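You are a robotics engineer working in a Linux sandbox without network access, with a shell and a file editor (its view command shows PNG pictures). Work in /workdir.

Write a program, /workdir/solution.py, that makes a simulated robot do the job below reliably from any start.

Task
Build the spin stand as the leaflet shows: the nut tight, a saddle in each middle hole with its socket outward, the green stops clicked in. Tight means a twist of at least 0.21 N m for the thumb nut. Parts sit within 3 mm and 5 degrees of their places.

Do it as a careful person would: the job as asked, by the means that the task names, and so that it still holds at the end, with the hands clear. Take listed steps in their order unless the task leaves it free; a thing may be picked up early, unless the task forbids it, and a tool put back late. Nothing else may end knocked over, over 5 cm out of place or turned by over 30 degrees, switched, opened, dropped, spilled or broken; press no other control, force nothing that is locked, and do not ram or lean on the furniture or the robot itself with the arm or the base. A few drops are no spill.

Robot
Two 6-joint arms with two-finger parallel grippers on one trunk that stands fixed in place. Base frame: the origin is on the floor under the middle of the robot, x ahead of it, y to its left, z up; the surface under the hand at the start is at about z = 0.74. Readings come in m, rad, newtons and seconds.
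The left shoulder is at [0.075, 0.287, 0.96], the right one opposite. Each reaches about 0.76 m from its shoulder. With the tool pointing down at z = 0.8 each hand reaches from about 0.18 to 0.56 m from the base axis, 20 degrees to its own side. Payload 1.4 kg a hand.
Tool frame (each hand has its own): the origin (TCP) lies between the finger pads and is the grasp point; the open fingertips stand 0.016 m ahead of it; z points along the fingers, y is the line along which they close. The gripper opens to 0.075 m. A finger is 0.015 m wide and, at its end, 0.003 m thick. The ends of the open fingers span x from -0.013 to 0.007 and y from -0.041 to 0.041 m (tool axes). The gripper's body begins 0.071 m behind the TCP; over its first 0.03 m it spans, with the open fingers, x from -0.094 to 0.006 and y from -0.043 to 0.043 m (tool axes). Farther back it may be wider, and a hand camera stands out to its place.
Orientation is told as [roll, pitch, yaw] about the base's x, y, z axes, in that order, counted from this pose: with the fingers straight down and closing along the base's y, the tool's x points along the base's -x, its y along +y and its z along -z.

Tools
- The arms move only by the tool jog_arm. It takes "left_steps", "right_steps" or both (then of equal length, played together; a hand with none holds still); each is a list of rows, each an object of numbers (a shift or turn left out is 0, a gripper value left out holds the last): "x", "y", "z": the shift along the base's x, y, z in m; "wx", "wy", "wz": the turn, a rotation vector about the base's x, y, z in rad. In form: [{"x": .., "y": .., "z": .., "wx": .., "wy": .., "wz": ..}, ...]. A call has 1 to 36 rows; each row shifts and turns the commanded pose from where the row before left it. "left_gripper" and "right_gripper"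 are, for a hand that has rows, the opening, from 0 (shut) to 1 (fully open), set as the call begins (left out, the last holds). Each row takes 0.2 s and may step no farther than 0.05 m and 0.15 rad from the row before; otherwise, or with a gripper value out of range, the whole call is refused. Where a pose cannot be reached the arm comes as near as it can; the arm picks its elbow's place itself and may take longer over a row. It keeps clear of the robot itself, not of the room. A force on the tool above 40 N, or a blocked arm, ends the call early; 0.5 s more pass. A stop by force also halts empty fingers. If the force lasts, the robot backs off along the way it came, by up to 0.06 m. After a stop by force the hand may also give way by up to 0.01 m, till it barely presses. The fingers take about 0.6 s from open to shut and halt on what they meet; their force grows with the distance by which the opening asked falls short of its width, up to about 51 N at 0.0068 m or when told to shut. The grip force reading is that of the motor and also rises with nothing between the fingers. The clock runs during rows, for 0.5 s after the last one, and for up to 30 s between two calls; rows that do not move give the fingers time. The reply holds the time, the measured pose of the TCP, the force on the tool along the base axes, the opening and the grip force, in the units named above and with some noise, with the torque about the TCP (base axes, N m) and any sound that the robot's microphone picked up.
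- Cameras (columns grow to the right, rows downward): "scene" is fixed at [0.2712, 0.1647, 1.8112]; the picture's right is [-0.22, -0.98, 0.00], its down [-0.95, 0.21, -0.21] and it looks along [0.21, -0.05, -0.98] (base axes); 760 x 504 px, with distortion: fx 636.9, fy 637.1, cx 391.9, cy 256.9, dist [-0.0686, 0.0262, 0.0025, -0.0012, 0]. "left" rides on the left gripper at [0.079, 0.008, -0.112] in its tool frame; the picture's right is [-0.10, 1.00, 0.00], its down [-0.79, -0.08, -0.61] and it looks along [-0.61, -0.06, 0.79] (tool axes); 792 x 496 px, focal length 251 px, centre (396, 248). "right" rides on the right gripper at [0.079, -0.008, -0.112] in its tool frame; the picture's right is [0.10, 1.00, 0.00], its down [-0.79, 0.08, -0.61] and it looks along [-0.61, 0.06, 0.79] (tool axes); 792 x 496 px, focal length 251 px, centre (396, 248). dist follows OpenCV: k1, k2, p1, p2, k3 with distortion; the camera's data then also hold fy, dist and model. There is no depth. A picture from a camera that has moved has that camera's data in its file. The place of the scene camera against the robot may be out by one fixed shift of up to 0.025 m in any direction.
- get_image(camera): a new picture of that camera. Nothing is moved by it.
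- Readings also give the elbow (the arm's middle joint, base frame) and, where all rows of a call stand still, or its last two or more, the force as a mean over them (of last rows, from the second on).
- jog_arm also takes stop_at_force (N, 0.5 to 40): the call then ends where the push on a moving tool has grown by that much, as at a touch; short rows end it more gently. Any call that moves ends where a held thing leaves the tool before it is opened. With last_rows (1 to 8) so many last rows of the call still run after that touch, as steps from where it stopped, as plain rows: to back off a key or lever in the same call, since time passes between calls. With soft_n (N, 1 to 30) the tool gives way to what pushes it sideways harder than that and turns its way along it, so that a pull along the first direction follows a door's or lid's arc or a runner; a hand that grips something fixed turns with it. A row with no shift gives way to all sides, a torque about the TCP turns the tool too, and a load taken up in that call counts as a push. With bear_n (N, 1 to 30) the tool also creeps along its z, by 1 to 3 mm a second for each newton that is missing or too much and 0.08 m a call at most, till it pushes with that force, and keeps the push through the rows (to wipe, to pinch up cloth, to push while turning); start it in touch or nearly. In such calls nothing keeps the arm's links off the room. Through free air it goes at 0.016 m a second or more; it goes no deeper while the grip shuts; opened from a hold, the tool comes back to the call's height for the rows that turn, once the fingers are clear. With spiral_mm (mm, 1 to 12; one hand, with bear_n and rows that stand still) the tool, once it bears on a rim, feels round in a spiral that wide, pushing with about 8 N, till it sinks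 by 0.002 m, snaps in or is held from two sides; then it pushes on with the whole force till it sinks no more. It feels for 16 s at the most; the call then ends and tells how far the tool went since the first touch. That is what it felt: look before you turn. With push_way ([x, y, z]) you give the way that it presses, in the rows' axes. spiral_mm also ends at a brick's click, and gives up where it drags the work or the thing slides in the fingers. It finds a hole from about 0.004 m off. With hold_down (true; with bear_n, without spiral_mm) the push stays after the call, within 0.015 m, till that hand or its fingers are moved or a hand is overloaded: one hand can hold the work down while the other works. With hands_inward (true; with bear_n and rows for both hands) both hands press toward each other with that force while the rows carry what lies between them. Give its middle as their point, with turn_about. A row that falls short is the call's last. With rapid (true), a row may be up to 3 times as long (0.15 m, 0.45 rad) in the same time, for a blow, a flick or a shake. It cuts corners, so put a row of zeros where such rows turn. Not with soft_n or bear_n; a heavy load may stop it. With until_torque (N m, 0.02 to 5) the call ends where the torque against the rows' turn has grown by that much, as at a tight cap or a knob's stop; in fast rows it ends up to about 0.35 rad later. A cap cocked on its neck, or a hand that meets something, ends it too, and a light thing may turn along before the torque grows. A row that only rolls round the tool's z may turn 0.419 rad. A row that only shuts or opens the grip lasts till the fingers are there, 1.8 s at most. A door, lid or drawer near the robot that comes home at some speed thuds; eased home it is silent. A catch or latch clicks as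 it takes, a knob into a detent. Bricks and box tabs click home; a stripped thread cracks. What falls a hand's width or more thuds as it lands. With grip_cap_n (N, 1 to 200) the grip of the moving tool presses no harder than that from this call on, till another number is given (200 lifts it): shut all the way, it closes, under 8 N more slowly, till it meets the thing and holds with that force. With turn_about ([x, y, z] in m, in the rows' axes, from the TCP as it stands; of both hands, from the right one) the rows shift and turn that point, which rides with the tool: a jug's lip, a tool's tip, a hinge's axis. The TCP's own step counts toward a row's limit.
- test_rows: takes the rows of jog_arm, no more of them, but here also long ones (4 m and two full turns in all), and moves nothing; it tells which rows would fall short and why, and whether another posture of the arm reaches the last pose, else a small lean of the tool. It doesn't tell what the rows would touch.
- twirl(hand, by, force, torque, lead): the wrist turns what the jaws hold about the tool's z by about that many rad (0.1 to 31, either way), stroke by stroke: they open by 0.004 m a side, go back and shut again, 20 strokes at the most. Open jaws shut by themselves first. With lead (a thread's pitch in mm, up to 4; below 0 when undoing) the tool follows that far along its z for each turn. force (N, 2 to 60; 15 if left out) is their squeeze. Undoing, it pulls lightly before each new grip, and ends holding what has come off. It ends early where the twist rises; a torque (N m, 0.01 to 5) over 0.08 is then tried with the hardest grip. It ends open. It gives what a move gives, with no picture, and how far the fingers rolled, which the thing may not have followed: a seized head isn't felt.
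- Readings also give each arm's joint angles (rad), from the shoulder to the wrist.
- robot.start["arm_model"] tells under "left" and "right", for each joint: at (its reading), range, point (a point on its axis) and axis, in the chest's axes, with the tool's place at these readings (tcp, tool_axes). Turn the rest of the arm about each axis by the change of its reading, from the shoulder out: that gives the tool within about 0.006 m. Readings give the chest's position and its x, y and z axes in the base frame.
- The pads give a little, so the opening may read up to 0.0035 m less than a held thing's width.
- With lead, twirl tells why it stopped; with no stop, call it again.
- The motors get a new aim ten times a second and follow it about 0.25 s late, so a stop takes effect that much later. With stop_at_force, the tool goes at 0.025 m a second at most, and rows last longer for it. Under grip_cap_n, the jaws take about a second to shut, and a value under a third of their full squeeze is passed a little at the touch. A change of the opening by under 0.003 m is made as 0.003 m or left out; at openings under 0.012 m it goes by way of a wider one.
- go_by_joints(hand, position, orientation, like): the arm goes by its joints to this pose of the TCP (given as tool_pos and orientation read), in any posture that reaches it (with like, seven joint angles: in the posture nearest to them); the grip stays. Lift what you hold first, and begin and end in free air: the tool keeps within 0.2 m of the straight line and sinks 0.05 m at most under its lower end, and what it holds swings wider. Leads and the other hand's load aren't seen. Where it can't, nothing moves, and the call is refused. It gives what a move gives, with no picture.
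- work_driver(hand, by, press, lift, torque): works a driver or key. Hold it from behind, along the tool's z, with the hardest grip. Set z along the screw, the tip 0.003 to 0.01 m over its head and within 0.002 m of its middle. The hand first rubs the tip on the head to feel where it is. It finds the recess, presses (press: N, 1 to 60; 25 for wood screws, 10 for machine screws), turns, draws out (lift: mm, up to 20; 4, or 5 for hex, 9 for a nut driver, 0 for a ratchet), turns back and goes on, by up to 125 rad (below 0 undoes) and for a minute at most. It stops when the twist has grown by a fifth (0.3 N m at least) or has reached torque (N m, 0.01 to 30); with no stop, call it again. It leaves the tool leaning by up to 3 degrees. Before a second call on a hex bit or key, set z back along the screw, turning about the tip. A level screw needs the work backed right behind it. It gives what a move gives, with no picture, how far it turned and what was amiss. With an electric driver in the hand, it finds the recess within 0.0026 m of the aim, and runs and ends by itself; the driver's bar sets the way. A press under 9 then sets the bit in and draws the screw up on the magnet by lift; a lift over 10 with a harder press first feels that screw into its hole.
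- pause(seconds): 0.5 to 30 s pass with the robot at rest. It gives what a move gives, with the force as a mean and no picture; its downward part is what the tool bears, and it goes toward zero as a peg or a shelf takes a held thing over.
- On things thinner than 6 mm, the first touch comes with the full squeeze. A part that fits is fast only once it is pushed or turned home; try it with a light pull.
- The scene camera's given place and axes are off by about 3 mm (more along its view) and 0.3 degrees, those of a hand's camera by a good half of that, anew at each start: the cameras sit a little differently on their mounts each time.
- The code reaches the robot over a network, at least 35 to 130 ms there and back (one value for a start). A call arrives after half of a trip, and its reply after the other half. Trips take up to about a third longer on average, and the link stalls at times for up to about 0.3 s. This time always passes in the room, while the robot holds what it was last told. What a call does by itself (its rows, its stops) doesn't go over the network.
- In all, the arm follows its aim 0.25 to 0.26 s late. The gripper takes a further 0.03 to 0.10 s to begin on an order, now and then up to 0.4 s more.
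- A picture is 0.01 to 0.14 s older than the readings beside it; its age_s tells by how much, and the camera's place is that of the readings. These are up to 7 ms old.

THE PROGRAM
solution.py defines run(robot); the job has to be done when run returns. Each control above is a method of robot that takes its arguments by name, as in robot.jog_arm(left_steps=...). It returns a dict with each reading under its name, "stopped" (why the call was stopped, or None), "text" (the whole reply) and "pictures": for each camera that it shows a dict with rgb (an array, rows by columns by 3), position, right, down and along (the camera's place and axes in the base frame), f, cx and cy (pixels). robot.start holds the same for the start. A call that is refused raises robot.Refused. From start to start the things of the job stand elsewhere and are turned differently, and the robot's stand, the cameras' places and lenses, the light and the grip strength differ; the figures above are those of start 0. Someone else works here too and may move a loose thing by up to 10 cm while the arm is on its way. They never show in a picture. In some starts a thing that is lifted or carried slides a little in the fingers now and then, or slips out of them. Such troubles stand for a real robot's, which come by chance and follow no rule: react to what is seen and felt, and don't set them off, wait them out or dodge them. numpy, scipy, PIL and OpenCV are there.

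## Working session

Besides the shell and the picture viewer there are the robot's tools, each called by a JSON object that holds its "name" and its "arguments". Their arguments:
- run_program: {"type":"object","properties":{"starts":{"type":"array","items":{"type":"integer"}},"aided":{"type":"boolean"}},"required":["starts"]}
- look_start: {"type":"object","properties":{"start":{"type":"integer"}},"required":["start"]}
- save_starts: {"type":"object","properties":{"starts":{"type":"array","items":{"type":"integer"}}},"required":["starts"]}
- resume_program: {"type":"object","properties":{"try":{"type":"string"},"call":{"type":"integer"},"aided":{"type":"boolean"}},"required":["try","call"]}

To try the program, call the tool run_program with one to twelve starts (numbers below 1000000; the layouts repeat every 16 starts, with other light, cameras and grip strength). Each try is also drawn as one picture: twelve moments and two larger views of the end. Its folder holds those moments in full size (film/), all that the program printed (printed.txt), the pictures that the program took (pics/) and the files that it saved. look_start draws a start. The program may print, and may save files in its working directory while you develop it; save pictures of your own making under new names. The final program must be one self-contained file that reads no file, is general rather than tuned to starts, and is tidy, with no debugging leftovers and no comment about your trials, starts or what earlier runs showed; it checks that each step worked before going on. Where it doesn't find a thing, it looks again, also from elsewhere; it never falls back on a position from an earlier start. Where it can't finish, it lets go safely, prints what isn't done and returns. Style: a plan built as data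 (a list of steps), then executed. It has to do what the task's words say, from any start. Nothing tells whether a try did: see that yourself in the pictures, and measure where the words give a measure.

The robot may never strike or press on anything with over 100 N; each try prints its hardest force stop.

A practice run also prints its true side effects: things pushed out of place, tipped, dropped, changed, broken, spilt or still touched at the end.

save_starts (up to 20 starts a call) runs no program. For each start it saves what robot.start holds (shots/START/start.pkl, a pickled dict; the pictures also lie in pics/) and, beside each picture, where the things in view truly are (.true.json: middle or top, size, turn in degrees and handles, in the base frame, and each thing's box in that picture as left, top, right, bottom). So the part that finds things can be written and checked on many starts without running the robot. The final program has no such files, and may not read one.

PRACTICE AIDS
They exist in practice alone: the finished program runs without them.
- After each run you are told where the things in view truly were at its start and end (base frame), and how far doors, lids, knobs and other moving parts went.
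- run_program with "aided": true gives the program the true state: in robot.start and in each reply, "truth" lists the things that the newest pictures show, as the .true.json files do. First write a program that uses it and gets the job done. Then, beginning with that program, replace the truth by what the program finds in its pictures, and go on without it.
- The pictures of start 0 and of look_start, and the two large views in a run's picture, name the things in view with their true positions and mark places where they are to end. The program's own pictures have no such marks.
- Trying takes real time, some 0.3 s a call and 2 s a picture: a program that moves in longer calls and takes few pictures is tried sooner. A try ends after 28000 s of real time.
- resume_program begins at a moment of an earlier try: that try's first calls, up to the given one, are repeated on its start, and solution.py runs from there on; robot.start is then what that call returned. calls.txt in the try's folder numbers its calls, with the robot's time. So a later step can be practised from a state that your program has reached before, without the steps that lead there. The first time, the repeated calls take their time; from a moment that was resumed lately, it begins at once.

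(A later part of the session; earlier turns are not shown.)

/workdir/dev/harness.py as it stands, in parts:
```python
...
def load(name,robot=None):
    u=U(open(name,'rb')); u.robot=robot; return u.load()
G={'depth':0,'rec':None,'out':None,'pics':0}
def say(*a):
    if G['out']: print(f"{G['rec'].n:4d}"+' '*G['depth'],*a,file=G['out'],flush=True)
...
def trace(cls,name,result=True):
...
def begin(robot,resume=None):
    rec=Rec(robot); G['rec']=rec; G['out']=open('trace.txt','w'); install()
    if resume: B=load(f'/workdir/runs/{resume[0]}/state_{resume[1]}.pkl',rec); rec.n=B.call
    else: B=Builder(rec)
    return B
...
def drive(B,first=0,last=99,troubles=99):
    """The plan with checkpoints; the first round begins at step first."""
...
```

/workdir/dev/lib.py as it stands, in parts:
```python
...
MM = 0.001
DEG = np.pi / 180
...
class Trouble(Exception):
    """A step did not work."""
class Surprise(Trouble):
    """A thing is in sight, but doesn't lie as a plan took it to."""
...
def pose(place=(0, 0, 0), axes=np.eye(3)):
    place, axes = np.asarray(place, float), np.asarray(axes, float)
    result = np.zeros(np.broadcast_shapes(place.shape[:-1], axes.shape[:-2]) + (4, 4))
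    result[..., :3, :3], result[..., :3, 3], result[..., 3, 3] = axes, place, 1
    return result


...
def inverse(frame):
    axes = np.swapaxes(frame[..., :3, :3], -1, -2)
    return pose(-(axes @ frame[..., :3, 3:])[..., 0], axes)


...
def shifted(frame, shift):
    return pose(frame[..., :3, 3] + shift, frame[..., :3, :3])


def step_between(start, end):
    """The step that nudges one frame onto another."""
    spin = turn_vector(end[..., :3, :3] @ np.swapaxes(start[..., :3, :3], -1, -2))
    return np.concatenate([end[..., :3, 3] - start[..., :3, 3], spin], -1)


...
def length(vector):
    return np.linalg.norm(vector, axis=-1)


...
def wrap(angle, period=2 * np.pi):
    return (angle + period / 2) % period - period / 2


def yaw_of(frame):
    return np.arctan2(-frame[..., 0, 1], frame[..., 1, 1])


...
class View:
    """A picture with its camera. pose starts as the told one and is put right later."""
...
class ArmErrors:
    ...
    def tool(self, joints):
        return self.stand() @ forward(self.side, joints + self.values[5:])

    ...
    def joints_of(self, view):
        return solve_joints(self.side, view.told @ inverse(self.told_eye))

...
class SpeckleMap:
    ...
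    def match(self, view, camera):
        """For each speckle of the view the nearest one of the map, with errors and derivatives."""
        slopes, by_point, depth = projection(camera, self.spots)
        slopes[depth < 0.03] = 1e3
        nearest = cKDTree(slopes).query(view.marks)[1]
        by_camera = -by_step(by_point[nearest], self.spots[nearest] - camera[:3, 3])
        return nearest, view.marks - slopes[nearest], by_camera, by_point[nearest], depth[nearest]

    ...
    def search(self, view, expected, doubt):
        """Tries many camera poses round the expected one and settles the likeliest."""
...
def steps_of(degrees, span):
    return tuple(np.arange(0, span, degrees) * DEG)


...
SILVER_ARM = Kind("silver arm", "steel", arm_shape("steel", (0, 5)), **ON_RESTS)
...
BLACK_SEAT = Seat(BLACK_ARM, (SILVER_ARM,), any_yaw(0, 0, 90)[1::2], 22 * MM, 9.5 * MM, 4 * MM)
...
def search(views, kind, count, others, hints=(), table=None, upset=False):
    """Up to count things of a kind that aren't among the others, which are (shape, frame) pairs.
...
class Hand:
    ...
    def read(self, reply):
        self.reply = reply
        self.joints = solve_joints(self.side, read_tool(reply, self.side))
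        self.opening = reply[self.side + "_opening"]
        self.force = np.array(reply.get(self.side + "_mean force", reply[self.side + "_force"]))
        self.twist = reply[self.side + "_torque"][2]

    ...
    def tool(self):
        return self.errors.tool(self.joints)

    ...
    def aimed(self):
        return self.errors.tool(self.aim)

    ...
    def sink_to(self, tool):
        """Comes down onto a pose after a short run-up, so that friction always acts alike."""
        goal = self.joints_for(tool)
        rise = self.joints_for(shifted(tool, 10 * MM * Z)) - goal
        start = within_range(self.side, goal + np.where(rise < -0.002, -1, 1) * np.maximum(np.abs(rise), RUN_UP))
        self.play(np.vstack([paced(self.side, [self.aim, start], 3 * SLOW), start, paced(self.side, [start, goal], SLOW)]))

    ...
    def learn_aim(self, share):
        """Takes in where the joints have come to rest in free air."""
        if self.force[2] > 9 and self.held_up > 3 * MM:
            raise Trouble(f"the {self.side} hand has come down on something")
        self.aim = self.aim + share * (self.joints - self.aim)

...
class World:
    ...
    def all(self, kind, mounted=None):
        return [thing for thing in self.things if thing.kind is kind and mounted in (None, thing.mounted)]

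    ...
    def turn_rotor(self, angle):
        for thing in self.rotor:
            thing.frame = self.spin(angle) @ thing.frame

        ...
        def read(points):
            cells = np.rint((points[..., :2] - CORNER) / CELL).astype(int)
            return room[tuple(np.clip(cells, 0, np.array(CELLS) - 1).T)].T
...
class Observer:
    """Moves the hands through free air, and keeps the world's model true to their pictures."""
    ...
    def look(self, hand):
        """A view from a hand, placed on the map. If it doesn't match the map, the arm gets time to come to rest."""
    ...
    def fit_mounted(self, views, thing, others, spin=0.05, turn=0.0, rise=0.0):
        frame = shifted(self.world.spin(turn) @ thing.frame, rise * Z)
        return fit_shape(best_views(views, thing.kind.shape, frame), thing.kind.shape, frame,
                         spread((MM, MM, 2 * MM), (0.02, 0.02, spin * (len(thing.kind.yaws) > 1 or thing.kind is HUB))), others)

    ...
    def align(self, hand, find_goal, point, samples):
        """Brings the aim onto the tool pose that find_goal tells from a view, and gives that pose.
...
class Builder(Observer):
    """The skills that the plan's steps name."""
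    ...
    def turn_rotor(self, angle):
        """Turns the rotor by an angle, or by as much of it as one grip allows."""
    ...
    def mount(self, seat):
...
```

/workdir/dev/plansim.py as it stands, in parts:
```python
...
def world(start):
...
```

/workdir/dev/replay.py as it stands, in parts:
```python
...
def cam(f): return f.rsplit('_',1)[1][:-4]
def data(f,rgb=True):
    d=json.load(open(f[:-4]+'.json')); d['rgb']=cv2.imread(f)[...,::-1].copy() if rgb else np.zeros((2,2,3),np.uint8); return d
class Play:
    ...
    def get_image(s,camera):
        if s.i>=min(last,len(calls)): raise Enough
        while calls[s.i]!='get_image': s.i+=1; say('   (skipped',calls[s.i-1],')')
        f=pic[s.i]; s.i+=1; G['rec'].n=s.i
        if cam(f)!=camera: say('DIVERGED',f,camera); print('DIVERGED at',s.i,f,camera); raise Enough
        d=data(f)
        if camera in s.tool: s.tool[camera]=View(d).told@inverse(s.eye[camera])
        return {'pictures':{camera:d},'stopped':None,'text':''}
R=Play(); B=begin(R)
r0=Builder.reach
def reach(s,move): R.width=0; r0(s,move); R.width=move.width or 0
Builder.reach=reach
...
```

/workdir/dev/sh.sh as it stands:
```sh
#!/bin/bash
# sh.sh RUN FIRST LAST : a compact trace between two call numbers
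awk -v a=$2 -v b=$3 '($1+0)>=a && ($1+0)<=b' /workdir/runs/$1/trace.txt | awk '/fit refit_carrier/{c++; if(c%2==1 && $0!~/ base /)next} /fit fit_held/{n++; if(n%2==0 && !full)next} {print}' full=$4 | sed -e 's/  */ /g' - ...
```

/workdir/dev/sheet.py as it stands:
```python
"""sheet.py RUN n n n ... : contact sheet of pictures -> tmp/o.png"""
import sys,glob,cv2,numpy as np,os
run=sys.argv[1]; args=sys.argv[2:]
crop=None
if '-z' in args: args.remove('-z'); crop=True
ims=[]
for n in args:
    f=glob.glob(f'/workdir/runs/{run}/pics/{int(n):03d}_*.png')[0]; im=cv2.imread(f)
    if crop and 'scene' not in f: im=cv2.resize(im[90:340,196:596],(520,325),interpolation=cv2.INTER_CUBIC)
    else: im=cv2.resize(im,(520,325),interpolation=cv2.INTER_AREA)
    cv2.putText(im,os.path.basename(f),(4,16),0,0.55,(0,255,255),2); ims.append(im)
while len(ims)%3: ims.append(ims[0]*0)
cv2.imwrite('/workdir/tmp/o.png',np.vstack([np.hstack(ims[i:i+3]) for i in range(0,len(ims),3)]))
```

```bash
cd /workdir && python3 - <<'EOF'
s=open('dev/replay.py').read()
s=s.replace("R=Play(); B=begin(R)","""def align(self,hand,find_goal,point,samples):
    joints=hand.aim
    for count in range(1,samples+5):
        view=self.look(hand)
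        goal=hand.tool@inverse(view.tool)@find_goal(view)
        change=step_between(hand.errors.tool(joints)@pose(point),goal@pose(point))
        if count>2 and length(change[:3])<2.5*MM: goal=hand.errors.tool((joints+hand.errors.joints(goal))/2)
        joints,miss=hand.errors.joints(goal),step_between(hand.aimed@pose(point),goal@pose(point))
        nxt=pic[R.i+1]
        again=nxt and cam(nxt)==hand.side and abs((hand.errors.tool(hand.errors.joints_of(View(data(nxt,False))))-goal)[2,3])<4.5*MM
        if count>samples and not again and count<samples+4 or (count==samples+4 and length(miss[:2])<1.2*MM/samples and length(miss[3:])<0.02 and not again): break
        hand.sink_to(shifted(goal,(count==1)*3*MM*Z)); hand.learn_aim(max(1/count,0.3))
    if length(miss[:2])>3*MM or length(miss[3:])>0.08:
        hand.setbacks.append(goal); raise Surprise(f"the {hand.side} hand doesn't get to its goal")
    return goal
Observer.align=align
R=Play(); B=begin(R)""")
open('dev/replay.py','w').write(s)
EOF
cd dev && time python3 replay.py 039_start85 720; cd ..; grep -E "TROUBLE|SURPRISE|ERROR|DIVERGED|=== state|skipped|extra jog" runs/039_start85r/trace.txt | sed 's/  */ /g' | cut -c1-70 | uniq | tr '\n' '|'
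```

```text
DIVERGED at 282 /workdir/runs/039_start85/pics/319_left.png right
 25 === state survey0 at call 25 cpu 27| 34 (skipped jog_arm )| 54 === state m1 at call 54 cpu 32| 86 === state m2 at call 86 cpu 34| 96 (skipped jog_arm )| 110 (extra jog)| 115 === state m3 at call 115 cpu 36| 145 === state m4 at call 145 cpu 39| 171 SURPRISE the silver arm lies otherwise| 201 === state m5 at call 201 cpu 46| 217 (extra jog)| 219 (skipped jog_arm )| 231 SURPRISE the right hand doesn't get to its goal| 235 (extra jog)| 237 (extra jog)| 237 SURPRISE the right hand doesn't get to its goal| 239 (skipped jog_arm )| 242 (extra jog)| 242 SURPRISE the black arm lies otherwise| 250 SURPRISE the right hand doesn't get to its goal| 252 (skipped jog_arm )| 253 SURPRISE the black arm lies otherwise| 258 (extra jog)| 260 (extra jog)| 262 (extra jog)| 267 SURPRISE the right hand doesn't get to its goal| 269 (skipped jog_arm )| 272 (extra jog)| 272 SURPRISE the black arm lies otherwise| 274 (extra jog)| 276 (extra jog)| 279 (skipped jog_arm )| 282 DIVERGED /workdir/runs/039_start85/pics/319_left.png right|
real	1m17.091s
user	1m13.776s
sys	0m3.778s
```

```bash
cd /workdir && dev/sh.sh 039_start85r 201 240 | cut -c1-130 | grep -v "H black" | head -90; sed -n '201,285p' runs/039_start85/calls.txt | awk '{printf "%s:%s:%s ", $1,$2,substr($4,1,1)}'
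```

```text
 201 lk 34/39 sd0.46 tool [498.0 89.5 143.8] y-131 l-13 r1
 201 C silver arm q0.82 n307 d[-0.3 -0.3 0.1]mm [0.1 -0.0 -0.0]deg
 201 offset_of . silver arm@[511 109 94] .
 201 fit fit_mounted silver arm q0.83 n315 d[0.0 0.0 1.7]mm [0.5 -0.2 -0.0]deg
 201 fit fit_mounted silver arm q0.82 n315 d[0.1 0.0 -4.8]mm [0.5 -0.2 -0.0]deg
 201 -> [0.0 0.0 1.7]mm [0.5 -0.2 -0.0]deg
 201 === state m5 at call 201 cpu 46
 201 === step 8 the black arm
 201 mount black arm
 201 fetch black arm
 201 drag black arm@[715 -71 0]
 201 reach [right black arm@[715 -71 0] [707.2 -204.1 24.7] y-105 l-12 r30 open0 turn0 c0.0]
 201 go right [668.6 -193.8 93.9] y-105 l-12 r30 0
 202 travel.follow l rows24 trail[2.4 -2.4 -2.7] F[0 0 0] open29.0
 203 travel.follow r rows17 trail[-3.6 1.5 -0.2] F[0 0 0] open0.0
 203 align right . [1.0 0.0 9.5] 2
 204 lk 20/27 sd0.69 tool [665.9 -194.6 94.6] y-104 l-11 r30
 204 L black arm q0.85 n275 d[-0.4 -0.1 0.1]mm [-0.0 -0.0 0.1]deg
 205 sink r rows15 trail[1.8 2.4 2.4] F[0 0 0] open0.0
 206 lk 7/12 sd0.78 tool [705.1 -198.9 37.1] y-106 l-13 r30
 206 L black arm q0.83 n311 d[0.3 0.5 0.2]mm [-0.0 -0.0 -0.1]deg
 207 sink r rows10 trail[0.5 0.9 0.8] F[0 0 0] open0.0
 208 lk 8/11 sd0.71 tool [703.7 -201.9 33.0] y-105 l-11 r30
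 208 L black arm q0.83 n308 d[-0.0 -0.8 0.1]mm [-0.0 -0.0 -0.0]deg
 208 -> [703.1 -203.3 32.1] y-105 l-11 r30
 209 glide r rows5 trail[0.2 0.4 0.4] F[0 0 0] open0.0
 210 drag.press r rows10 trail[16.3 8.2 13.6] F[0 0 0] open0.0
 211 lk 9/16 sd0.70 tool [711.8 -231.6 25.8] y-106 l-14 r31
 211 L black arm q0.67 n326 d[0.7 -1.2 -0.1]mm [0.0 -0.0 0.4]deg
 211 L black arm q0.67 n331 d[0.8 -1.0 -0.0]mm [-0.0 -0.0 0.4]deg
 211 L black arm q0.74 n329 d[0.9 1.5 0.1]mm [-0.0 -0.0 0.4]deg
 211 L black arm q0.74 n329 d[0.9 1.5 0.1]mm [-0.0 -0.0 0.4]deg
 212 drag.press r rows8 trail[16.2 5.4 13.5] F[0 0 0] open0.0
 213 lk 10/16 sd0.59 tool [708.4 -273.4 25.9] y-106 l-13 r31
 213 L black arm q0.74 n266 d[2.7 0.7 0.0]mm [-0.0 -0.0 -1.5]deg
 213 L black arm q0.73 n328 d[2.4 -6.9 0.1]mm [-0.0 -0.0 -1.3]deg
 213 L black arm q0.79 n326 d[2.8 6.2 0.1]mm [-0.0 -0.0 -1.2]deg
 213 L black arm q0.79 n326 d[2.8 6.2 0.1]mm [-0.0 -0.0 -1.2]deg
 214 drag.press r rows8 trail[14.9 3.9 14.2] F[0 0 0] open0.0
 215 lk 11/23 sd0.60 tool [705.3 -310.2 26.0] y-106 l-13 r31
 215 L black arm q0.78 n294 d[2.1 -3.5 0.2]mm [-0.0 -0.0 -1.2]deg
 215 L black arm q0.74 n334 d[3.0 2.6 0.1]mm [-0.0 -0.0 -1.8]deg
 215 L black arm q0.78 n331 d[3.4 -0.6 0.1]mm [-0.0 -0.0 -2.4]deg
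 215 L black arm q0.78 n294 d[2.1 -3.5 0.2]mm [-0.0 -0.0 -1.2]deg
 216 drag.press r rows6 trail[-6.8 -34.7 -9.0] F[0 0 0] open0.0
 217 (extra jog)
 216 glide r rows8 trail[22.8 -43.3 -60.6] F[0 0 0] open0.0
 217 (extra jog)
 216 glide r rows9 trail[22.8 -43.3 -60.6] F[0 0 0] open0.0
 217 lk 14/26 sd0.50 tool [697.8 -345.2 16.4] y-106 l-11 r29
 217 L black arm q0.80 n198 d[-0.2 -4.3 0.0]mm [-0.0 -0.0 0.1]deg
 217 drag black arm@[719 -143 0]
 217 reach [right black arm@[719 -143 0] [704.3 -281.6 24.9] y-105 l-0 r30 open0 turn0 c0.0]
 217 go right [665.7 -271.3 94.2] y-105 l-0 r30 0
 218 travel.follow r rows4 trail[22.8 -43.3 -60.7] F[0 0 0] open0.0
 218 align right . [1.0 0.0 9.5] 2
 219 (skipped jog_arm )
 220 lk 14/35 sd0.76 tool [668.7 -340.0 61.7] y-106 l-11 r28
 220 L black arm q0.80 n192 d[-0.2 1.4 0.1]mm [-0.0 -0.0 0.2]deg
 221 sink r rows13 trail[-31.8 -21.1 55.2] F[0 0 0] open0.0
 222 lk 30/46 sd0.56 tool [668.9 -298.4 90.0] y-105 l-1 r31
 222 L black arm q0.79 n246 d[-0.2 -1.6 0.1]mm [-0.0 -0.0 -0.1]deg
 223 sink r rows15 trail[-4.1 -30.7 6.8] F[0 0 0] open0.0
 224 lk 18/29 sd0.57 tool [696.5 -310.8 39.7] y-105 l1 r30
 224 L black arm q0.80 n272 d[0.2 0.2 0.1]mm [-0.0 -0.0 -0.1]deg
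 225 sink r rows11 trail[0.0 -31.1 -1.6] F[0 0 0] open0.0
 226 lk 18/30 sd0.53 tool [700.3 -311.7 30.8] y-105 l0 r30
 226 L black arm q0.75 n284 d[-0.1 -0.1 0.1]mm [-0.0 0.0 0.0]deg
 227 sink r rows11 trail[-2.2 -30.0 -1.0] F[0 0 0] open0.0
 228 lk 18/32 sd0.51 tool [697.8 -311.0 31.6] y-105 l0 r30
 228 L black arm q0.78 n283 d[-0.1 -0.5 -0.1]mm [0.0 -0.0 0.0]deg
 229 sink r rows11 trail[-1.3 -29.6 -2.8] F[0 0 0] open0.0
 230 lk 18/33 sd0.50 tool [698.9 -310.7 29.8] y-105 l-0 r30
 230 L black arm q0.80 n285 d[0.0 -0.0 -0.0]mm [0.0 -0.0 0.0]deg
 231 sink r rows11 trail[-1.1 -20.7 -1.9] F[0 0 0] open0.0
 231 SURPRISE the right hand doesn't get to its goal
 231 drag black arm@[718 -144 1]
 231 reach [right black arm@[718 -144 1] [704.0 -272.7 24.8] y90 l0 r-35 open0 turn0 c0.0]
 231 go right [658.1 -272.7 90.4] y90 l0 r-35 0
 232 travel.follow r rows28 trail[46.3 -71.7 -66.7] F[0 0 0] open0.0
 232 align right . [1.0 0.0 9.5] 2
 233 lk 18/30 sd0.47 tool [705.2 -343.0 25.1] y-106 l-1 r30
 233 L black arm q0.76 n212 d[-1.1 -0.7 -0.1]mm [0.0 0.0 1.2]deg
 235 (extra jog)
 235 (extra jog)
 234 sink r rows94 trail[-10.8 -93.9 -8.9] F[0 0 0] open0.0
 235 lk 18/29 sd0.48 tool [690.3 -367.5 25.0] y-107 l-2 r32
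 235 L black arm q0.63 n114 d[6.6 0.4 0.0]mm [0.0 -0.0 -3.7]deg
 237 (extra jog)
 237 (extra jog)
201:373.7:g 202:382.1:j 203:386.1:j 204:386.3:g 205:390.0:j 206:390.1:g 207:392.9:j 208:393.0:g 209:394.8:j 210:397.4:j 211:397.5:g 212:400.0:j 213:400.1:g 214:402.6:j 215:402.8:g 216:405.2:j 217:405.3:g 218:407.2:j 219:409.5:j 220:409.6:g 221:413.9:j 222:414.0:g 223:417.8:j 224:417.9:g 225:420.9:j 226:421.0:g 227:423.8:j 228:423.9:g 229:426.7:j 230:426.8:g 231:428.5:j 232:431.1:j 233:431.3:g 234:434.4:j 235:434.5:g 236:437.9:j 237:438.0:g 238:440.4:j 239:442.4:j 240:442.5:g 241:452.6:j 242:452.7:g 243:456.3:j 244:456.4:g 245:459.1:j 246:459.3:g 247:462.0:j 248:462.1:g 249:464.9:j 250:465.0:g 251:466.7:j 252:470.5:j 253:470.6:g 254:474.0:j 255:474.1:g 256:475.9:j 257:478.0:j 258:478.1:g 259:482.3:j 260:482.4:g 261:485.7:j 262:485.9:g 263:488.8:j 264:489.0:g 265:491.7:j 266:491.8:g 267:493.8:j 268:495.1:j 269:496.1:j 270:496.2:g 271:497.8:j 272:497.9:g 273:503.4:j 274:503.5:g 275:506.6:j 276:506.7:g 277:508.6:j 278:509.6:j 279:511.3:j 280:514.7:j 281:518.8:j 282:518.9:g 283:521.6:j 284:521.7:g 285:524.5:j 
```

```bash
cd /workdir && python3 - <<'EOF'
s=open('dev/replay.py').read()
s=s.replace("""        if cam(f)!=camera: say('DIVERGED',f,camera); print('DIVERGED at',s.i,f,camera); raise Enough
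""","""        if cam(f)!=camera:
            say('DIVERGED',f,camera); print('DIVERGED at',s.i,f,camera)
            s.i=next(i for i in range(s.i-1,len(calls)) if pic[i] and cam(pic[i])=='scene')
            for h in B.hands: h.load,h.parked,h.busy=None,True,False
            if camera!='scene': raise Trouble('diverged')
            return s.get_image(camera)
""")
open('dev/replay.py','w').write(s)
EOF
cd dev && time python3 replay.py 039_start85 720; cd ..; grep -E "TROUBLE|SURPRISE|ERROR|DIVERGED|=== state|skipped|extra jog" runs/039_start85r/trace.txt | awk '$1>280' | sed 's/  */ /g' | cut -c1-70 | uniq | tr '\n' '|'
```

```text
DIVERGED at 282 /workdir/runs/039_start85/pics/319_left.png right
Trouble with the black arm: diverged
DIVERGED at 406 /workdir/runs/039_start85/pics/450_left.png right
Trouble with the black arm: diverged
DIVERGED at 526 /workdir/runs/039_start85/pics/575_left.png right
Trouble with the black arm: diverged
DIVERGED at 643 /workdir/runs/039_start85/pics/695_scene.png right
Trouble with the clamp disc: diverged
Trouble with the clamp disc: there is no way to take the clamp disc
Trouble with the clamp disc: there is no way to take the clamp disc
Trouble with the clamp disc: there is no way to take the clamp disc
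 282 DIVERGED /workdir/runs/039_start85/pics/319_left.png right| 282 TROUBLE diverged| 282 === state t1 at call 282 cpu 63| 395 (extra jog)| 404 === state survey1 at call 404 cpu 85| 406 DIVERGED /workdir/runs/039_start85/pics/450_left.png right| 406 TROUBLE diverged| 406 === state t2 at call 406 cpu 86| 524 === state survey2 at call 524 cpu 106| 526 DIVERGED /workdir/runs/039_start85/pics/575_left.png right| 526 TROUBLE diverged| 526 === state t3 at call 526 cpu 106| 631 === state survey3 at call 631 cpu 128| 637 SURPRISE the clamp disc lies otherwise| 639 (extra jog)| 642 (skipped jog_arm )| 643 DIVERGED /workdir/runs/039_start85/pics/695_scene.png right| 643 TROUBLE diverged| 643 === state t4 at call 643 cpu 133| 656 (extra jog)| 665 === state survey4 at call 665 cpu 149| 665 TROUBLE there is no way to take the clamp disc| 665 === state t5 at call 665 cpu 163| 688 === state survey5 at call 688 cpu 180| 688 TROUBLE there is no way to take the clamp disc| 688 === state t6 at call 688 cpu 193| 711 === state survey6 at call 711 cpu 208| 711 TROUBLE there is no way to take the clamp disc| 711 === state t7 at call 711 cpu 221|
real	3m38.421s
user	3m36.211s
sys	0m4.793s
```

```bash
cd /workdir; awk '$1>=382' runs/039_start85r/trace.txt | grep -E "search (black|clamp)|take \[|turn_rotor|lay_aside|shove|SURPRISE|TROUBLE" | sed 's/  */ /g' | cut -c1-150; dev/sh.sh 039_start85r 631 643 | cut -c1-140 | head -50
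```

```text
 404 search black arm 1 black arm@[ 582 -326 0] q0.82
 404 search clamp disc 1 clamp disc@[606 -87 18] q0.68
 404 take [right black arm@[ 582 -326 0] [ 559.1 -334.7 16.7] y20 l36 r0 open36 turn0 c3.3]
 406 TROUBLE diverged
 524 search black arm 1 black arm@[ 579 -328 0] q0.86
 524 search clamp disc 1 clamp disc@[606 -87 19] q0.69
 524 take [right black arm@[ 579 -328 0] [ 554.7 -336.9 16.3] y20 l40 r0 open36 turn0 c4.0]
 526 TROUBLE diverged
 631 search black arm 1 black arm@[511 110 95] q0.82
 631 search clamp disc 1 clamp disc@[638 -79 0] q0.57
 631 take [right clamp disc@[638 -79 0] [632.6 -78.5 15.3] y0 l40 r-0 open54 turn0 c4.1]
 637 SURPRISE the clamp disc lies otherwise
 637 turn_rotor -0.5236
 643 TROUBLE diverged
 665 search clamp disc 1 clamp disc@[637 -78 1] q0.42
 665 shove clamp disc@[637 -78 1]
 665 TROUBLE there is no way to take the clamp disc
 688 search clamp disc 1 clamp disc@[637 -78 1] q0.51
 688 shove clamp disc@[637 -78 1]
 688 TROUBLE there is no way to take the clamp disc
 711 search clamp disc 1 clamp disc@[636 -78 1] q0.49
 711 shove clamp disc@[636 -78 1]
 711 TROUBLE there is no way to take the clamp disc
 631 travel.follow r rows17 trail[0.0 0.0 0.0] F[0 0 0] open75.0
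 631 -> .
 631 review_stand .
 631 search base 1 base@[511 110 0] q0.53
 631 search base 1 base@[511 110 0] q0.53
 631 search leaflet 1 leaflet@[764 -2 3] q0.68
 631 search black arm 1 black arm@[511 110 95] q0.82
 631 search saddle 4 saddle@[484 238 0] q0.83 saddle@[537 469 0] q0.80 saddle@[596 225 0] q0.80 saddle@[578 375 0] q0.77
 631 search green stop 4 green stop@[411 -80 8] q0.76 green stop@[439 -233 8] q0.74 green stop@[437 -29 8] q0.69 green stop@[543 -209 8] q0.
 631 search clamp disc 1 clamp disc@[638 -79 0] q0.57
 631 search thumb nut 1 thumb nut@[380 -20 0] q0.78
 631 === state survey3 at call 631 cpu 128
 631 === step 2 making room for the rotor
 631 make_room
 631 === step 3 the lower bearing ring
 631 === step 4 the ball cage
 631 === step 5 the upper bearing ring
 631 === step 6 the red hub
 631 === step 7 the silver arm
 631 === step 8 the black arm
 631 === step 9 the clamp disc
 631 mount clamp disc
 631 fetch clamp disc
 631 take [right clamp disc@[638 -79 0] [632.6 -78.5 15.3] y0 l40 r-0 open54 turn0 c4.1]
 631 reach [right clamp disc@[638 -79 0] [632.6 -78.5 15.3] y0 l40 r-0 open54 turn0 c4.1]
 631 go right [632.6 -78.5 95.3] y0 l40 r-0 0.054
 632 travel.follow r rows19 trail[-3.8 1.7 0.2] F[0 0 0] open54.0
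 632 align right . [1.0 0.0 9.5] 2
 633 lk 20/27 sd0.46 tool [628.1 -74.9 93.8] y2 l39 r-0
 633 L clamp disc q0.45 n55 d[-0.0 1.3 0.0]mm [0.0 0.0 0.0]deg
 634 sink r rows14 trail[-0.3 0.7 -0.2] F[0 0 0] open54.0
 635 lk 0/0 sd1.15 tool [632.2 -77.1 26.5] y0 l40 r-0
 635 L clamp disc q0.63 n19 d[0.1 2.3 0.0]mm [0.0 0.0 0.0]deg
 636 sink r rows10 trail[2.4 -0.5 0.5] F[0 0 0] open54.0
 637 lk 0/0 sd1.20 tool [635.1 -75.5 23.9] y0 l40 r0
 637 L clamp disc q0.71 n21 d[-0.5 3.2 -0.0]mm [0.0 0.0 0.0]deg
 637 SURPRISE the clamp disc lies otherwise
 637 turn_rotor -0.5236
 637 reach [right black arm@[511 109 94] [484.8 -33.2 107.1] y80 l52 r0 open36 turn0 c1.3]
 637 go right [484.8 -33.2 147.1] y80 l52 r0 0.036
 638 travel.follow r rows5 trail[-0.9 2.8 -101.2] F[0 0 0] open54.0
 639 (extra jog)
 638 travel.follow r rows13 trail[148.1 -39.3 -124.7] F[0 0 0] open36.0
 638 align right . [1.0 0.0 9.5] 1
 639 lk 0/0 sd1.23 tool [633.0 -72.5 22.4] y0 l40 r-0
 639 C black arm q0.00 n0 d[0.0 0.0 0.0]mm [0.0 0.0 0.0]deg
 641 sink r rows46 trail[0.0 -0.0 0.0] F[0 0 0] open36.0
 642 (skipped jog_arm )
 643 DIVERGED /workdir/runs/039_start85/pics/695_scene.png right
 643 TROUBLE diverged
```

```bash
cd /workdir && python3 dev/sheet.py 039_start85 630 636 638 641 645 648 649 653 655 660 684 691
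```

```text
(no output)
```

View /workdir/tmp/o.png

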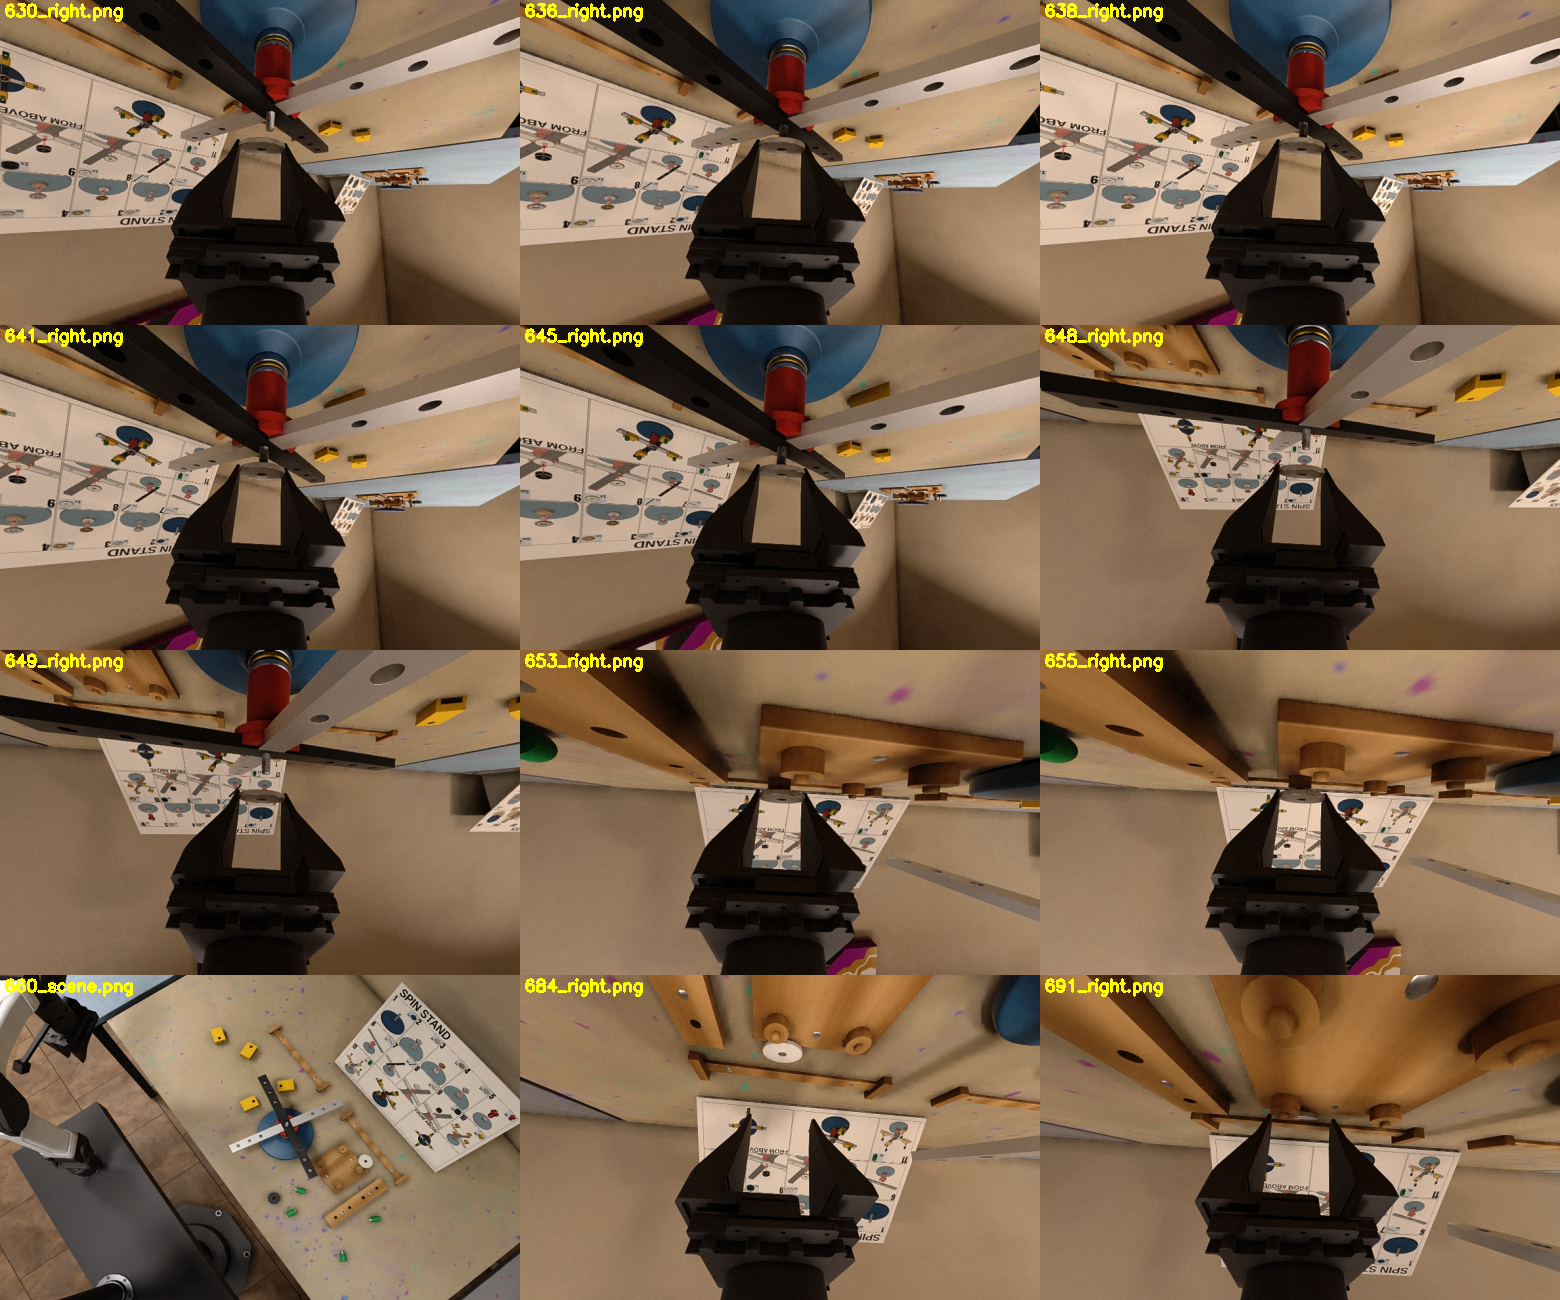

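```bash
cd /workdir && ls -d runs/0[23]* | sed 's/_.*//' | uniq -c | tr '\n' ' '; cat > dev/leans.py <<'EOF'
import re,glob,collections,sys
rows=[]
for f in sorted(glob.glob('/workdir/runs/0[23]*/trace.txt')):
    if f.split('/')[3].endswith('r') or int(f.split('/')[3][:3])<int(sys.argv[1]): continue
    L=open(f).read().split('\n'); i=0
    for i,l in enumerate(L):
        m=re.match(r'\s*(\d+)\s+set_down (\w+) ([a-z ]+?) (base|red hub|silver arm|black arm|saddle)@',l)
        if not m: continue
        g=re.search(r'y(-?\d+) l(-?\d+) r(-?\d+)',L[i+1]); res='ok'; feel=0
        for k in L[i+1:i+400]:
            if 'feel_down' in k: feel=1
            if 'SURPRISE' in k or 'TROUBLE' in k: res='miss' if 'missed' in k else 'other'; break
            if 'let_go' in k: break
        if g: rows.append((m[3],int(g[2]),res,feel,f.split('/')[3],m[1]))
B=[-60,-30,-15,0,15,25,31,37,60]
for kind in sorted({r[0] for r in rows}):
    out=[]
    for a,b in zip(B,B[1:]):
        R=[r for r in rows if r[0]==kind and a<=r[1]<b]
        out.append(f"{a:3d}:{sum(r[2]=='miss' for r in R)}m{sum(r[3] for r in R)}f/{len(R)}".ljust(13))
    print(kind.ljust(13),*out)
print([(r[0],r[1],r[4],r[5]) for r in rows if r[2]=='miss' and r[0] not in('green stop',)][:40])
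EOF
python3 dev/leans.py 26
```

```text
      1 runs/020       1 runs/021       1 runs/022       1 runs/023       1 runs/024       4 runs/025       1 runs/026       1 runs/027       6 runs/028      10 runs/029      10 runs/030       1 runs/031       1 runs/032       1 runs/033       1 runs/034      10 runs/035       1 runs/036       1 runs/037       1 runs/038       4 runs/039 ball cage     -60:0m0f/0    -30:1m1f/7    -15:0m0f/2      0:0m0f/0     15:2m3f/19    25:0m1f/6     31:0m0f/6     37:0m0f/1   
bearing ring  -60:0m0f/0    -30:0m3f/27   -15:0m2f/20     0:0m0f/0     15:0m0f/18    25:0m0f/2     31:1m3f/7     37:0m0f/1   
black arm     -60:0m0f/0    -30:0m0f/1    -15:0m0f/1      0:0m0f/3     15:5m9f/21    25:1m2f/6     31:4m6f/17    37:0m0f/3   
clamp disc    -60:0m0f/2    -30:0m1f/7    -15:0m1f/3      0:0m0f/0     15:0m0f/1     25:0m0f/3     31:1m4f/9     37:0m2f/6   
green stop    -60:11m0f/92  -30:0m0f/0    -15:0m0f/1      0:0m0f/0     15:0m0f/0     25:0m0f/0     31:0m0f/0     37:2m0f/3   
red hub       -60:0m0f/0    -30:0m0f/0    -15:0m1f/3      0:0m3f/22    15:0m0f/11    25:0m0f/1     31:0m0f/0     37:0m0f/0   
saddle        -60:0m0f/0    -30:0m0f/3    -15:0m1f/11     0:0m2f/55    15:0m2f/25    25:0m0f/5     31:0m0f/1     37:0m0f/2   
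silver arm    -60:0m0f/0    -30:0m0f/0    -15:0m0f/6      0:0m8f/22    15:0m0f/5     25:0m1f/1     31:0m0f/0     37:0m0f/0   
thumb nut     -60:0m0f/1    -30:1m2f/7    -15:0m0f/8      0:0m1f/8     15:0m0f/1     25:1m1f/3     31:0m1f/2     37:0m0f/0   
[('ball cage', 24, '029_start34', '87'), ('ball cage', 24, '029_start34', '101'), ('clamp disc', 32, '029_start38', '399'), ('thumb nut', -28, '029_start44', '365'), ('black arm', 24, '030_start51', '227'), ('thumb nut', 28, '030_start51', '295'), ('black arm', 36, '030_start53', '336'), ('black arm', 22, '030_start58', '287'), ('black arm', 22, '030_start58', '302'), ('black arm', 22, '030_start58', '317'), ('black arm', 22, '030_start58', '332'), ('ball cage', -20, '030_start61', '115'), ('black arm', 36, '030_start61', '378'), ('bearing ring', 36, '035_start69', '97'), ('black arm', 36, '035_start77', '497'), ('black arm', 36, '035_start77', '512'), ('black arm', 28, '037_start68', '542')]
```

```bash
cd /workdir && python3 - <<'EOF'
s=open('dev/replay.py').read()
i=s.index("R=Play(); B=begin(R)")
s=s[:i]+"""R=Play(); B=begin(R)
r0=Builder.reach
def reach(s,move): R.width=0; r0(s,move); R.width=move.width or 0
Builder.reach=reach
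def at(n): return next(i for i,f in enumerate(pic) if f and int(os.path.basename(f).split('_')[0])==n)
if len(sys.argv)>3: exec(open(sys.argv[3]).read())
else: drive(B,troubles=99)
"""
s=s.replace("R=Play(); B=begin(R)","R=Play()\nif len(sys.argv)>3: os.makedirs(out+'2',exist_ok=True); os.chdir(out+'2'); os.path.exists('pics') or os.symlink(src+'/pics','pics')\nB=begin(R)")
open('dev/replay.py','w').write(s)
open('tmp/r2.py','w').write('''
B=load(out+'/state_survey1.pkl',G['rec'])
L,Rt=B.hands
R.i=at(460); v=B.look(L); arm=B.world.all(SILVER_ARM)[0]
best=max(((B.fit_mounted([v],arm,[],0.15,a).quality,a) for a in steps_of(10,180)))
f=B.fit_mounted([v],arm,[],0.15,best[1]); a=wrap(yaw_of(f.frame)-yaw_of(arm.frame)); print(best,a/DEG); B.world.turn_rotor(a)
R.i=at(463)-1
try: B.mount(BLACK_SEAT)
except Trouble as e: print(e)
''')
EOF
cd dev && time python3 replay.py 039_start85 2000 /workdir/tmp/r2.py; cd ..; dev/sh.sh 039_start85r2 400 500 | cut -c1-120 | grep -vE "sink|travel" | head -120
```

```text
(np.float64(0.6632867955365832), np.float64(2.6179938779914944)) 149.32015090338604
DIVERGED at 502 /workdir/runs/039_start85/pics/550_scene.png right
diverged
 416 lk 17/23 sd0.60 tool [464.3 246.1 129.6] y-71 l48 r0
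 416 fit fit_mounted silver arm q0.19 n273 d[0.0 -0.2 1.4]mm [2.1 2.2 3.6]deg
 416 fit fit_mounted silver arm q0.17 n284 d[-0.5 -0.1 1.2]mm [1.4 0.9 1.3]deg
 416 fit fit_mounted silver arm q0.18 n303 d[1.1 -0.5 0.8]mm [1.0 0.3 7.8]deg
 416 fit fit_mounted silver arm q0.21 n306 d[0.1 -0.2 0.5]mm [1.7 -0.6 -0.5]deg
 416 fit fit_mounted silver arm q0.31 n299 d[-0.5 -0.1 7.0]mm [0.3 0.0 1.7]deg
 416 fit fit_mounted silver arm q0.28 n302 d[0.5 -0.4 6.1]mm [-0.2 0.4 -7.7]deg
 416 fit fit_mounted silver arm q0.28 n308 d[0.6 -0.1 5.7]mm [-0.1 -0.8 -9.1]deg
 416 fit fit_mounted silver arm q0.27 n306 d[0.4 -0.1 5.7]mm [-0.2 -0.8 -19.0]deg
 416 fit fit_mounted silver arm q0.14 n303 d[-0.1 -0.1 -0.0]mm [-0.1 0.9 -0.3]deg
 416 fit fit_mounted silver arm q0.14 n307 d[-0.6 -0.5 -1.3]mm [0.0 -0.4 0.8]deg
 416 fit fit_mounted silver arm q0.17 n316 d[0.2 0.0 1.0]mm [-0.0 -0.2 4.6]deg
 416 fit fit_mounted silver arm q0.14 n311 d[0.3 0.1 0.8]mm [0.3 0.8 1.0]deg
 416 fit fit_mounted silver arm q0.16 n298 d[0.3 0.1 1.2]mm [1.1 -0.6 -6.4]deg
 416 fit fit_mounted silver arm q0.17 n278 d[0.3 0.2 1.2]mm [2.1 -0.4 -12.9]deg
 416 fit fit_mounted silver arm q0.36 n157 d[-0.8 1.3 0.4]mm [-1.6 0.0 9.3]deg
 416 fit fit_mounted silver arm q0.66 n149 d[-0.2 0.5 0.6]mm [-0.1 0.1 -0.7]deg
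 416 fit fit_mounted silver arm q0.24 n199 d[0.9 0.4 0.2]mm [0.1 -0.3 -3.5]deg
 416 fit fit_mounted silver arm q0.18 n214 d[0.7 0.4 -0.3]mm [-0.4 -0.2 -10.3]deg
 416 fit fit_mounted silver arm q0.66 n149 d[-0.2 0.5 0.6]mm [-0.1 0.1 -0.7]deg
 416 mount black arm
 416 fetch black arm
 416 take [right black arm@[582 -326 0] [558.6 -334.9 16.3] y20 l40 r0 open36 turn0 c3.9]
 416 reach [right black arm@[582 -326 0] [558.6 -334.9 16.3] y20 l40 r0 open36 turn0 c3.9]
 416 go right [558.6 -334.9 96.3] y20 l40 r0 0.036
 418 align right . [1.0 0.0 9.5] 2
 419 lk 31/42 sd0.45 tool [544.0 -337.9 95.5] y20 l38 r-0
 419 L black arm q0.90 n230 d[0.1 0.0 0.1]mm [-0.0 0.0 -0.1]deg
 421 lk 23/29 sd0.38 tool [556.7 -334.2 33.5] y22 l41 r-0
 421 L black arm q0.76 n403 d[-0.4 -0.1 0.3]mm [0.1 0.0 -0.0]deg
 423 lk 22/31 sd0.34 tool [551.9 -338.2 29.2] y20 l40 r0
 423 L black arm q0.78 n337 d[0.2 0.0 -0.1]mm [-0.0 0.0 0.0]deg
 423 SURPRISE the right hand doesn't get to its goal
 423 lay_aside [right black arm@[582 -326 0] [599.2 -318.9 17.7] y20 l16 r-6 open36 turn0 c7.2]
 423 take [right black arm@[582 -326 0] [599.2 -318.9 17.7] y20 l16 r-6 open36 turn0 c7.2]
 423 reach [right black arm@[582 -326 0] [599.2 -318.9 17.7] y20 l16 r-6 open36 turn0 c7.2]
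 423 go right [596.4 -311.2 97.3] y20 l16 r-6 0.036
 424 align right . [1.0 0.0 9.5] 2
 425 (skipped jog_arm )
 426 lk 22/30 sd0.32 tool [552.1 -338.9 16.8] y20 l40 r0
 426 L black arm q0.73 n356 d[0.5 -1.4 -0.1]mm [-0.0 0.0 0.1]deg
 428 (skipped jog_arm )
 429 lk 20/26 sd0.56 tool [482.9 103.6 144.9] y19 l40 r-0
 429 L black arm q0.00 n0 d[0.0 0.0 0.0]mm [0.0 0.0 0.0]deg
 429 L black arm q0.00 n0 d[0.0 0.0 0.0]mm [0.0 0.0 0.0]deg
 431 lk 14/21 sd0.57 tool [483.9 98.3 138.3] y18 l39 r-1
 431 L black arm q0.00 n0 d[0.0 0.0 0.0]mm [0.0 0.0 0.0]deg
 431 L black arm q0.00 n0 d[0.0 0.0 0.0]mm [0.0 0.0 0.0]deg
 431 SURPRISE the right hand doesn't get to its goal
 431 lay_aside [right black arm@[583 -327 0] [562.0 -335.3 17.9] y20 l20 r0 open36 turn0 c7.7]
 431 take [right black arm@[583 -327 0] [562.0 -335.3 17.9] y20 l20 r0 open36 turn0 c7.7]
 431 reach [right black arm@[583 -327 0] [562.0 -335.3 17.9] y20 l20 r0 open36 turn0 c7.7]
 431 go right [562.0 -335.4 97.9] y20 l20 r0 0.036
 432 align right . [1.0 0.0 9.5] 2
 433 lk 15/20 sd0.55 tool [488.4 101.5 139.2] y18 l41 r-0
 433 L black arm q0.00 n0 d[0.0 0.0 0.0]mm [0.0 0.0 0.0]deg
 433 L black arm q0.00 n0 d[0.0 0.0 0.0]mm [0.0 0.0 0.0]deg
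 435 (extra jog)
 435 lk 13/21 sd0.53 tool [486.8 101.5 135.4] y18 l41 r-0
 435 L black arm q0.00 n0 d[0.0 0.0 0.0]mm [0.0 0.0 0.0]deg
 435 L black arm q0.00 n0 d[0.0 0.0 0.0]mm [0.0 0.0 0.0]deg
 438 lk 12/17 sd0.57 tool [487.4 101.8 132.2] y18 l42 r-1
 438 L black arm q0.00 n0 d[0.0 0.0 0.0]mm [0.0 0.0 0.0]deg
 438 L black arm q0.00 n0 d[0.0 0.0 0.0]mm [0.0 0.0 0.0]deg
 438 SURPRISE the right hand doesn't get to its goal
 438 lay_aside [right black arm@[583 -327 0] [564.2 -331.8 18.7] y20 l0 r-15 open36 turn0 c8.3]
 438 take [right black arm@[583 -327 0] [564.2 -331.8 18.7] y20 l0 r-15 open36 turn0 c8.3]
 438 reach [right black arm@[583 -327 0] [564.2 -331.8 18.7] y20 l0 r-15 open36 turn0 c8.3]
 438 go right [557.1 -312.6 96.0] y20 l0 r-15 0.036
 439 align right . [1.0 0.0 9.5] 2
 440 (skipped jog_arm )
 441 lk 8/14 sd0.63 tool [484.6 99.2 131.0] y17 l45 r1
 441 L black arm q0.00 n0 d[0.0 0.0 0.0]mm [0.0 0.0 0.0]deg
 441 L black arm q0.00 n0 d[0.0 0.0 0.0]mm [0.0 0.0 0.0]deg
 443 (skipped jog_arm )
 444 lk 18/22 sd0.54 tool [484.2 102.6 147.1] y18 l40 r-0
 444 L black arm q0.00 n0 d[0.0 0.0 0.0]mm [0.0 0.0 0.0]deg
 444 L black arm q0.00 n0 d[0.0 0.0 0.0]mm [0.0 0.0 0.0]deg
 446 lk 18/23 sd0.52 tool [480.8 99.7 138.2] y19 l39 r-0
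 446 L black arm q0.00 n0 d[0.0 0.0 0.0]mm [0.0 0.0 0.0]deg
 446 L black arm q0.00 n0 d[0.0 0.0 0.0]mm [0.0 0.0 0.0]deg
 446 SURPRISE the right hand doesn't get to its goal
 446 lay_aside [right black arm@[583 -327 0] [614.0 -316.9 17.3] y20 l32 r6 open36 turn0 c9.2]
 446 take [right black arm@[583 -327 0] [614.0 -316.9 17.3] y20 l32 r6 open36 turn0 c9.2]
 446 reach [right black arm@[583 -327 0] [614.0 -316.9 17.3] y20 l32 r6 open36 turn0 c9.2]
 446 go right [616.9 -324.9 96.8] y20 l32 r6 0.036
 447 align right . [1.0 0.0 9.5] 2
 448 lk 12/19 sd0.56 tool [487.1 102.5 133.1] y18 l41 r0
 448 L black arm q0.00 n0 d[0.0 0.0 0.0]mm [0.0 0.0 0.0]deg
 448 L black arm q0.00 n0 d[0.0 0.0 0.0]mm [0.0 0.0 0.0]deg
 450 (extra jog)
 450 lk 12/19 sd0.54 tool [486.3 101.5 138.0] y18 l41 r0
 450 L black arm q0.00 n0 d[0.0 0.0 0.0]mm [0.0 0.0 0.0]deg
 450 L black arm q0.00 n0 d[0.0 0.0 0.0]mm [0.0 0.0 0.0]deg
 452 (extra jog)
 452 lk 17/21 sd0.51 tool [488.2 102.2 140.3] y18 l41 r-0
 452 L black arm q0.00 n0 d[0.0 0.0 0.0]mm [0.0 0.0 0.0]deg
 452 L black arm q0.00 n0 d[0.0 0.0 0.0]mm [0.0 0.0 0.0]deg
 452 SURPRISE the right hand doesn't get to its goal
 452 lay_aside [right black arm@[583 -327 0] [599.7 -320.2 17.6] y20 l16 r-6 open36 turn0 c9.7]
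 452 take [right black arm@[583 -327 0] [599.7 -320.2 17.6] y20 l16 r-6 open36 turn0 c9.7]
 452 reach [right black arm@[583 -327 0] [599.7 -320.2 17.6] y20 l16 r-6 open36 turn0 c9.7]
 452 go right [596.9 -312.5 97.2] y20 l16 r-6 0.036
 453 align right . [1.0 0.0 9.5] 2
 454 lk 13/18 sd0.54 tool [488.0 102.2 136.8] y18 l42 r-0
 454 L black arm q0.00 n0 d[0.0 0.0 0.0]mm [0.0 0.0 0.0]deg
 454 L black arm q0.00 n0 d[0.0 0.0 0.0]mm [0.0 0.0 0.0]deg
 456 (extra jog)
 456 lk 12/18 sd0.53 tool [488.3 100.5 133.1] y17 l41 r-1
 456 L black arm q0.00 n0 d[0.0 0.0 0.0]mm [0.0 0.0 0.0]deg
 456 L black arm q0.00 n0 d[0.0 0.0 0.0]mm [0.0 0.0 0.0]deg
 459 lk 16/23 sd0.52 tool [486.6 99.4 139.3] y18 l40 r-1
 459 L black arm q0.00 n0 d[0.0 0.0 0.0]mm [0.0 0.0 0.0]deg
 459 L black arm q0.00 n0 d[0.0 0.0 0.0]mm [0.0 0.0 0.0]deg
 459 SURPRISE the right hand doesn't get to its goal
 459 lay_aside [right black arm@[583 -327 0] [549.2 -342.0 18.1] y20 l4 r11 open36 turn0 c10.0]
 459 take [right black arm@[583 -327 0] [549.2 -342.0 18.1] y20 l4 r11 open36 turn0 c10.0]
 459 reach [right black arm@[583 -327 0] [549.2 -342.0 18.1] y20 l4 r11 open36 turn0 c10.0]
 459 go right [551.8 -349.2 57.3] y20 l4 r11 0.036
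 460 align right . [1.0 0.0 9.5] 2
real	0m27.624s
user	0m25.200s
sys	0m2.338s
```

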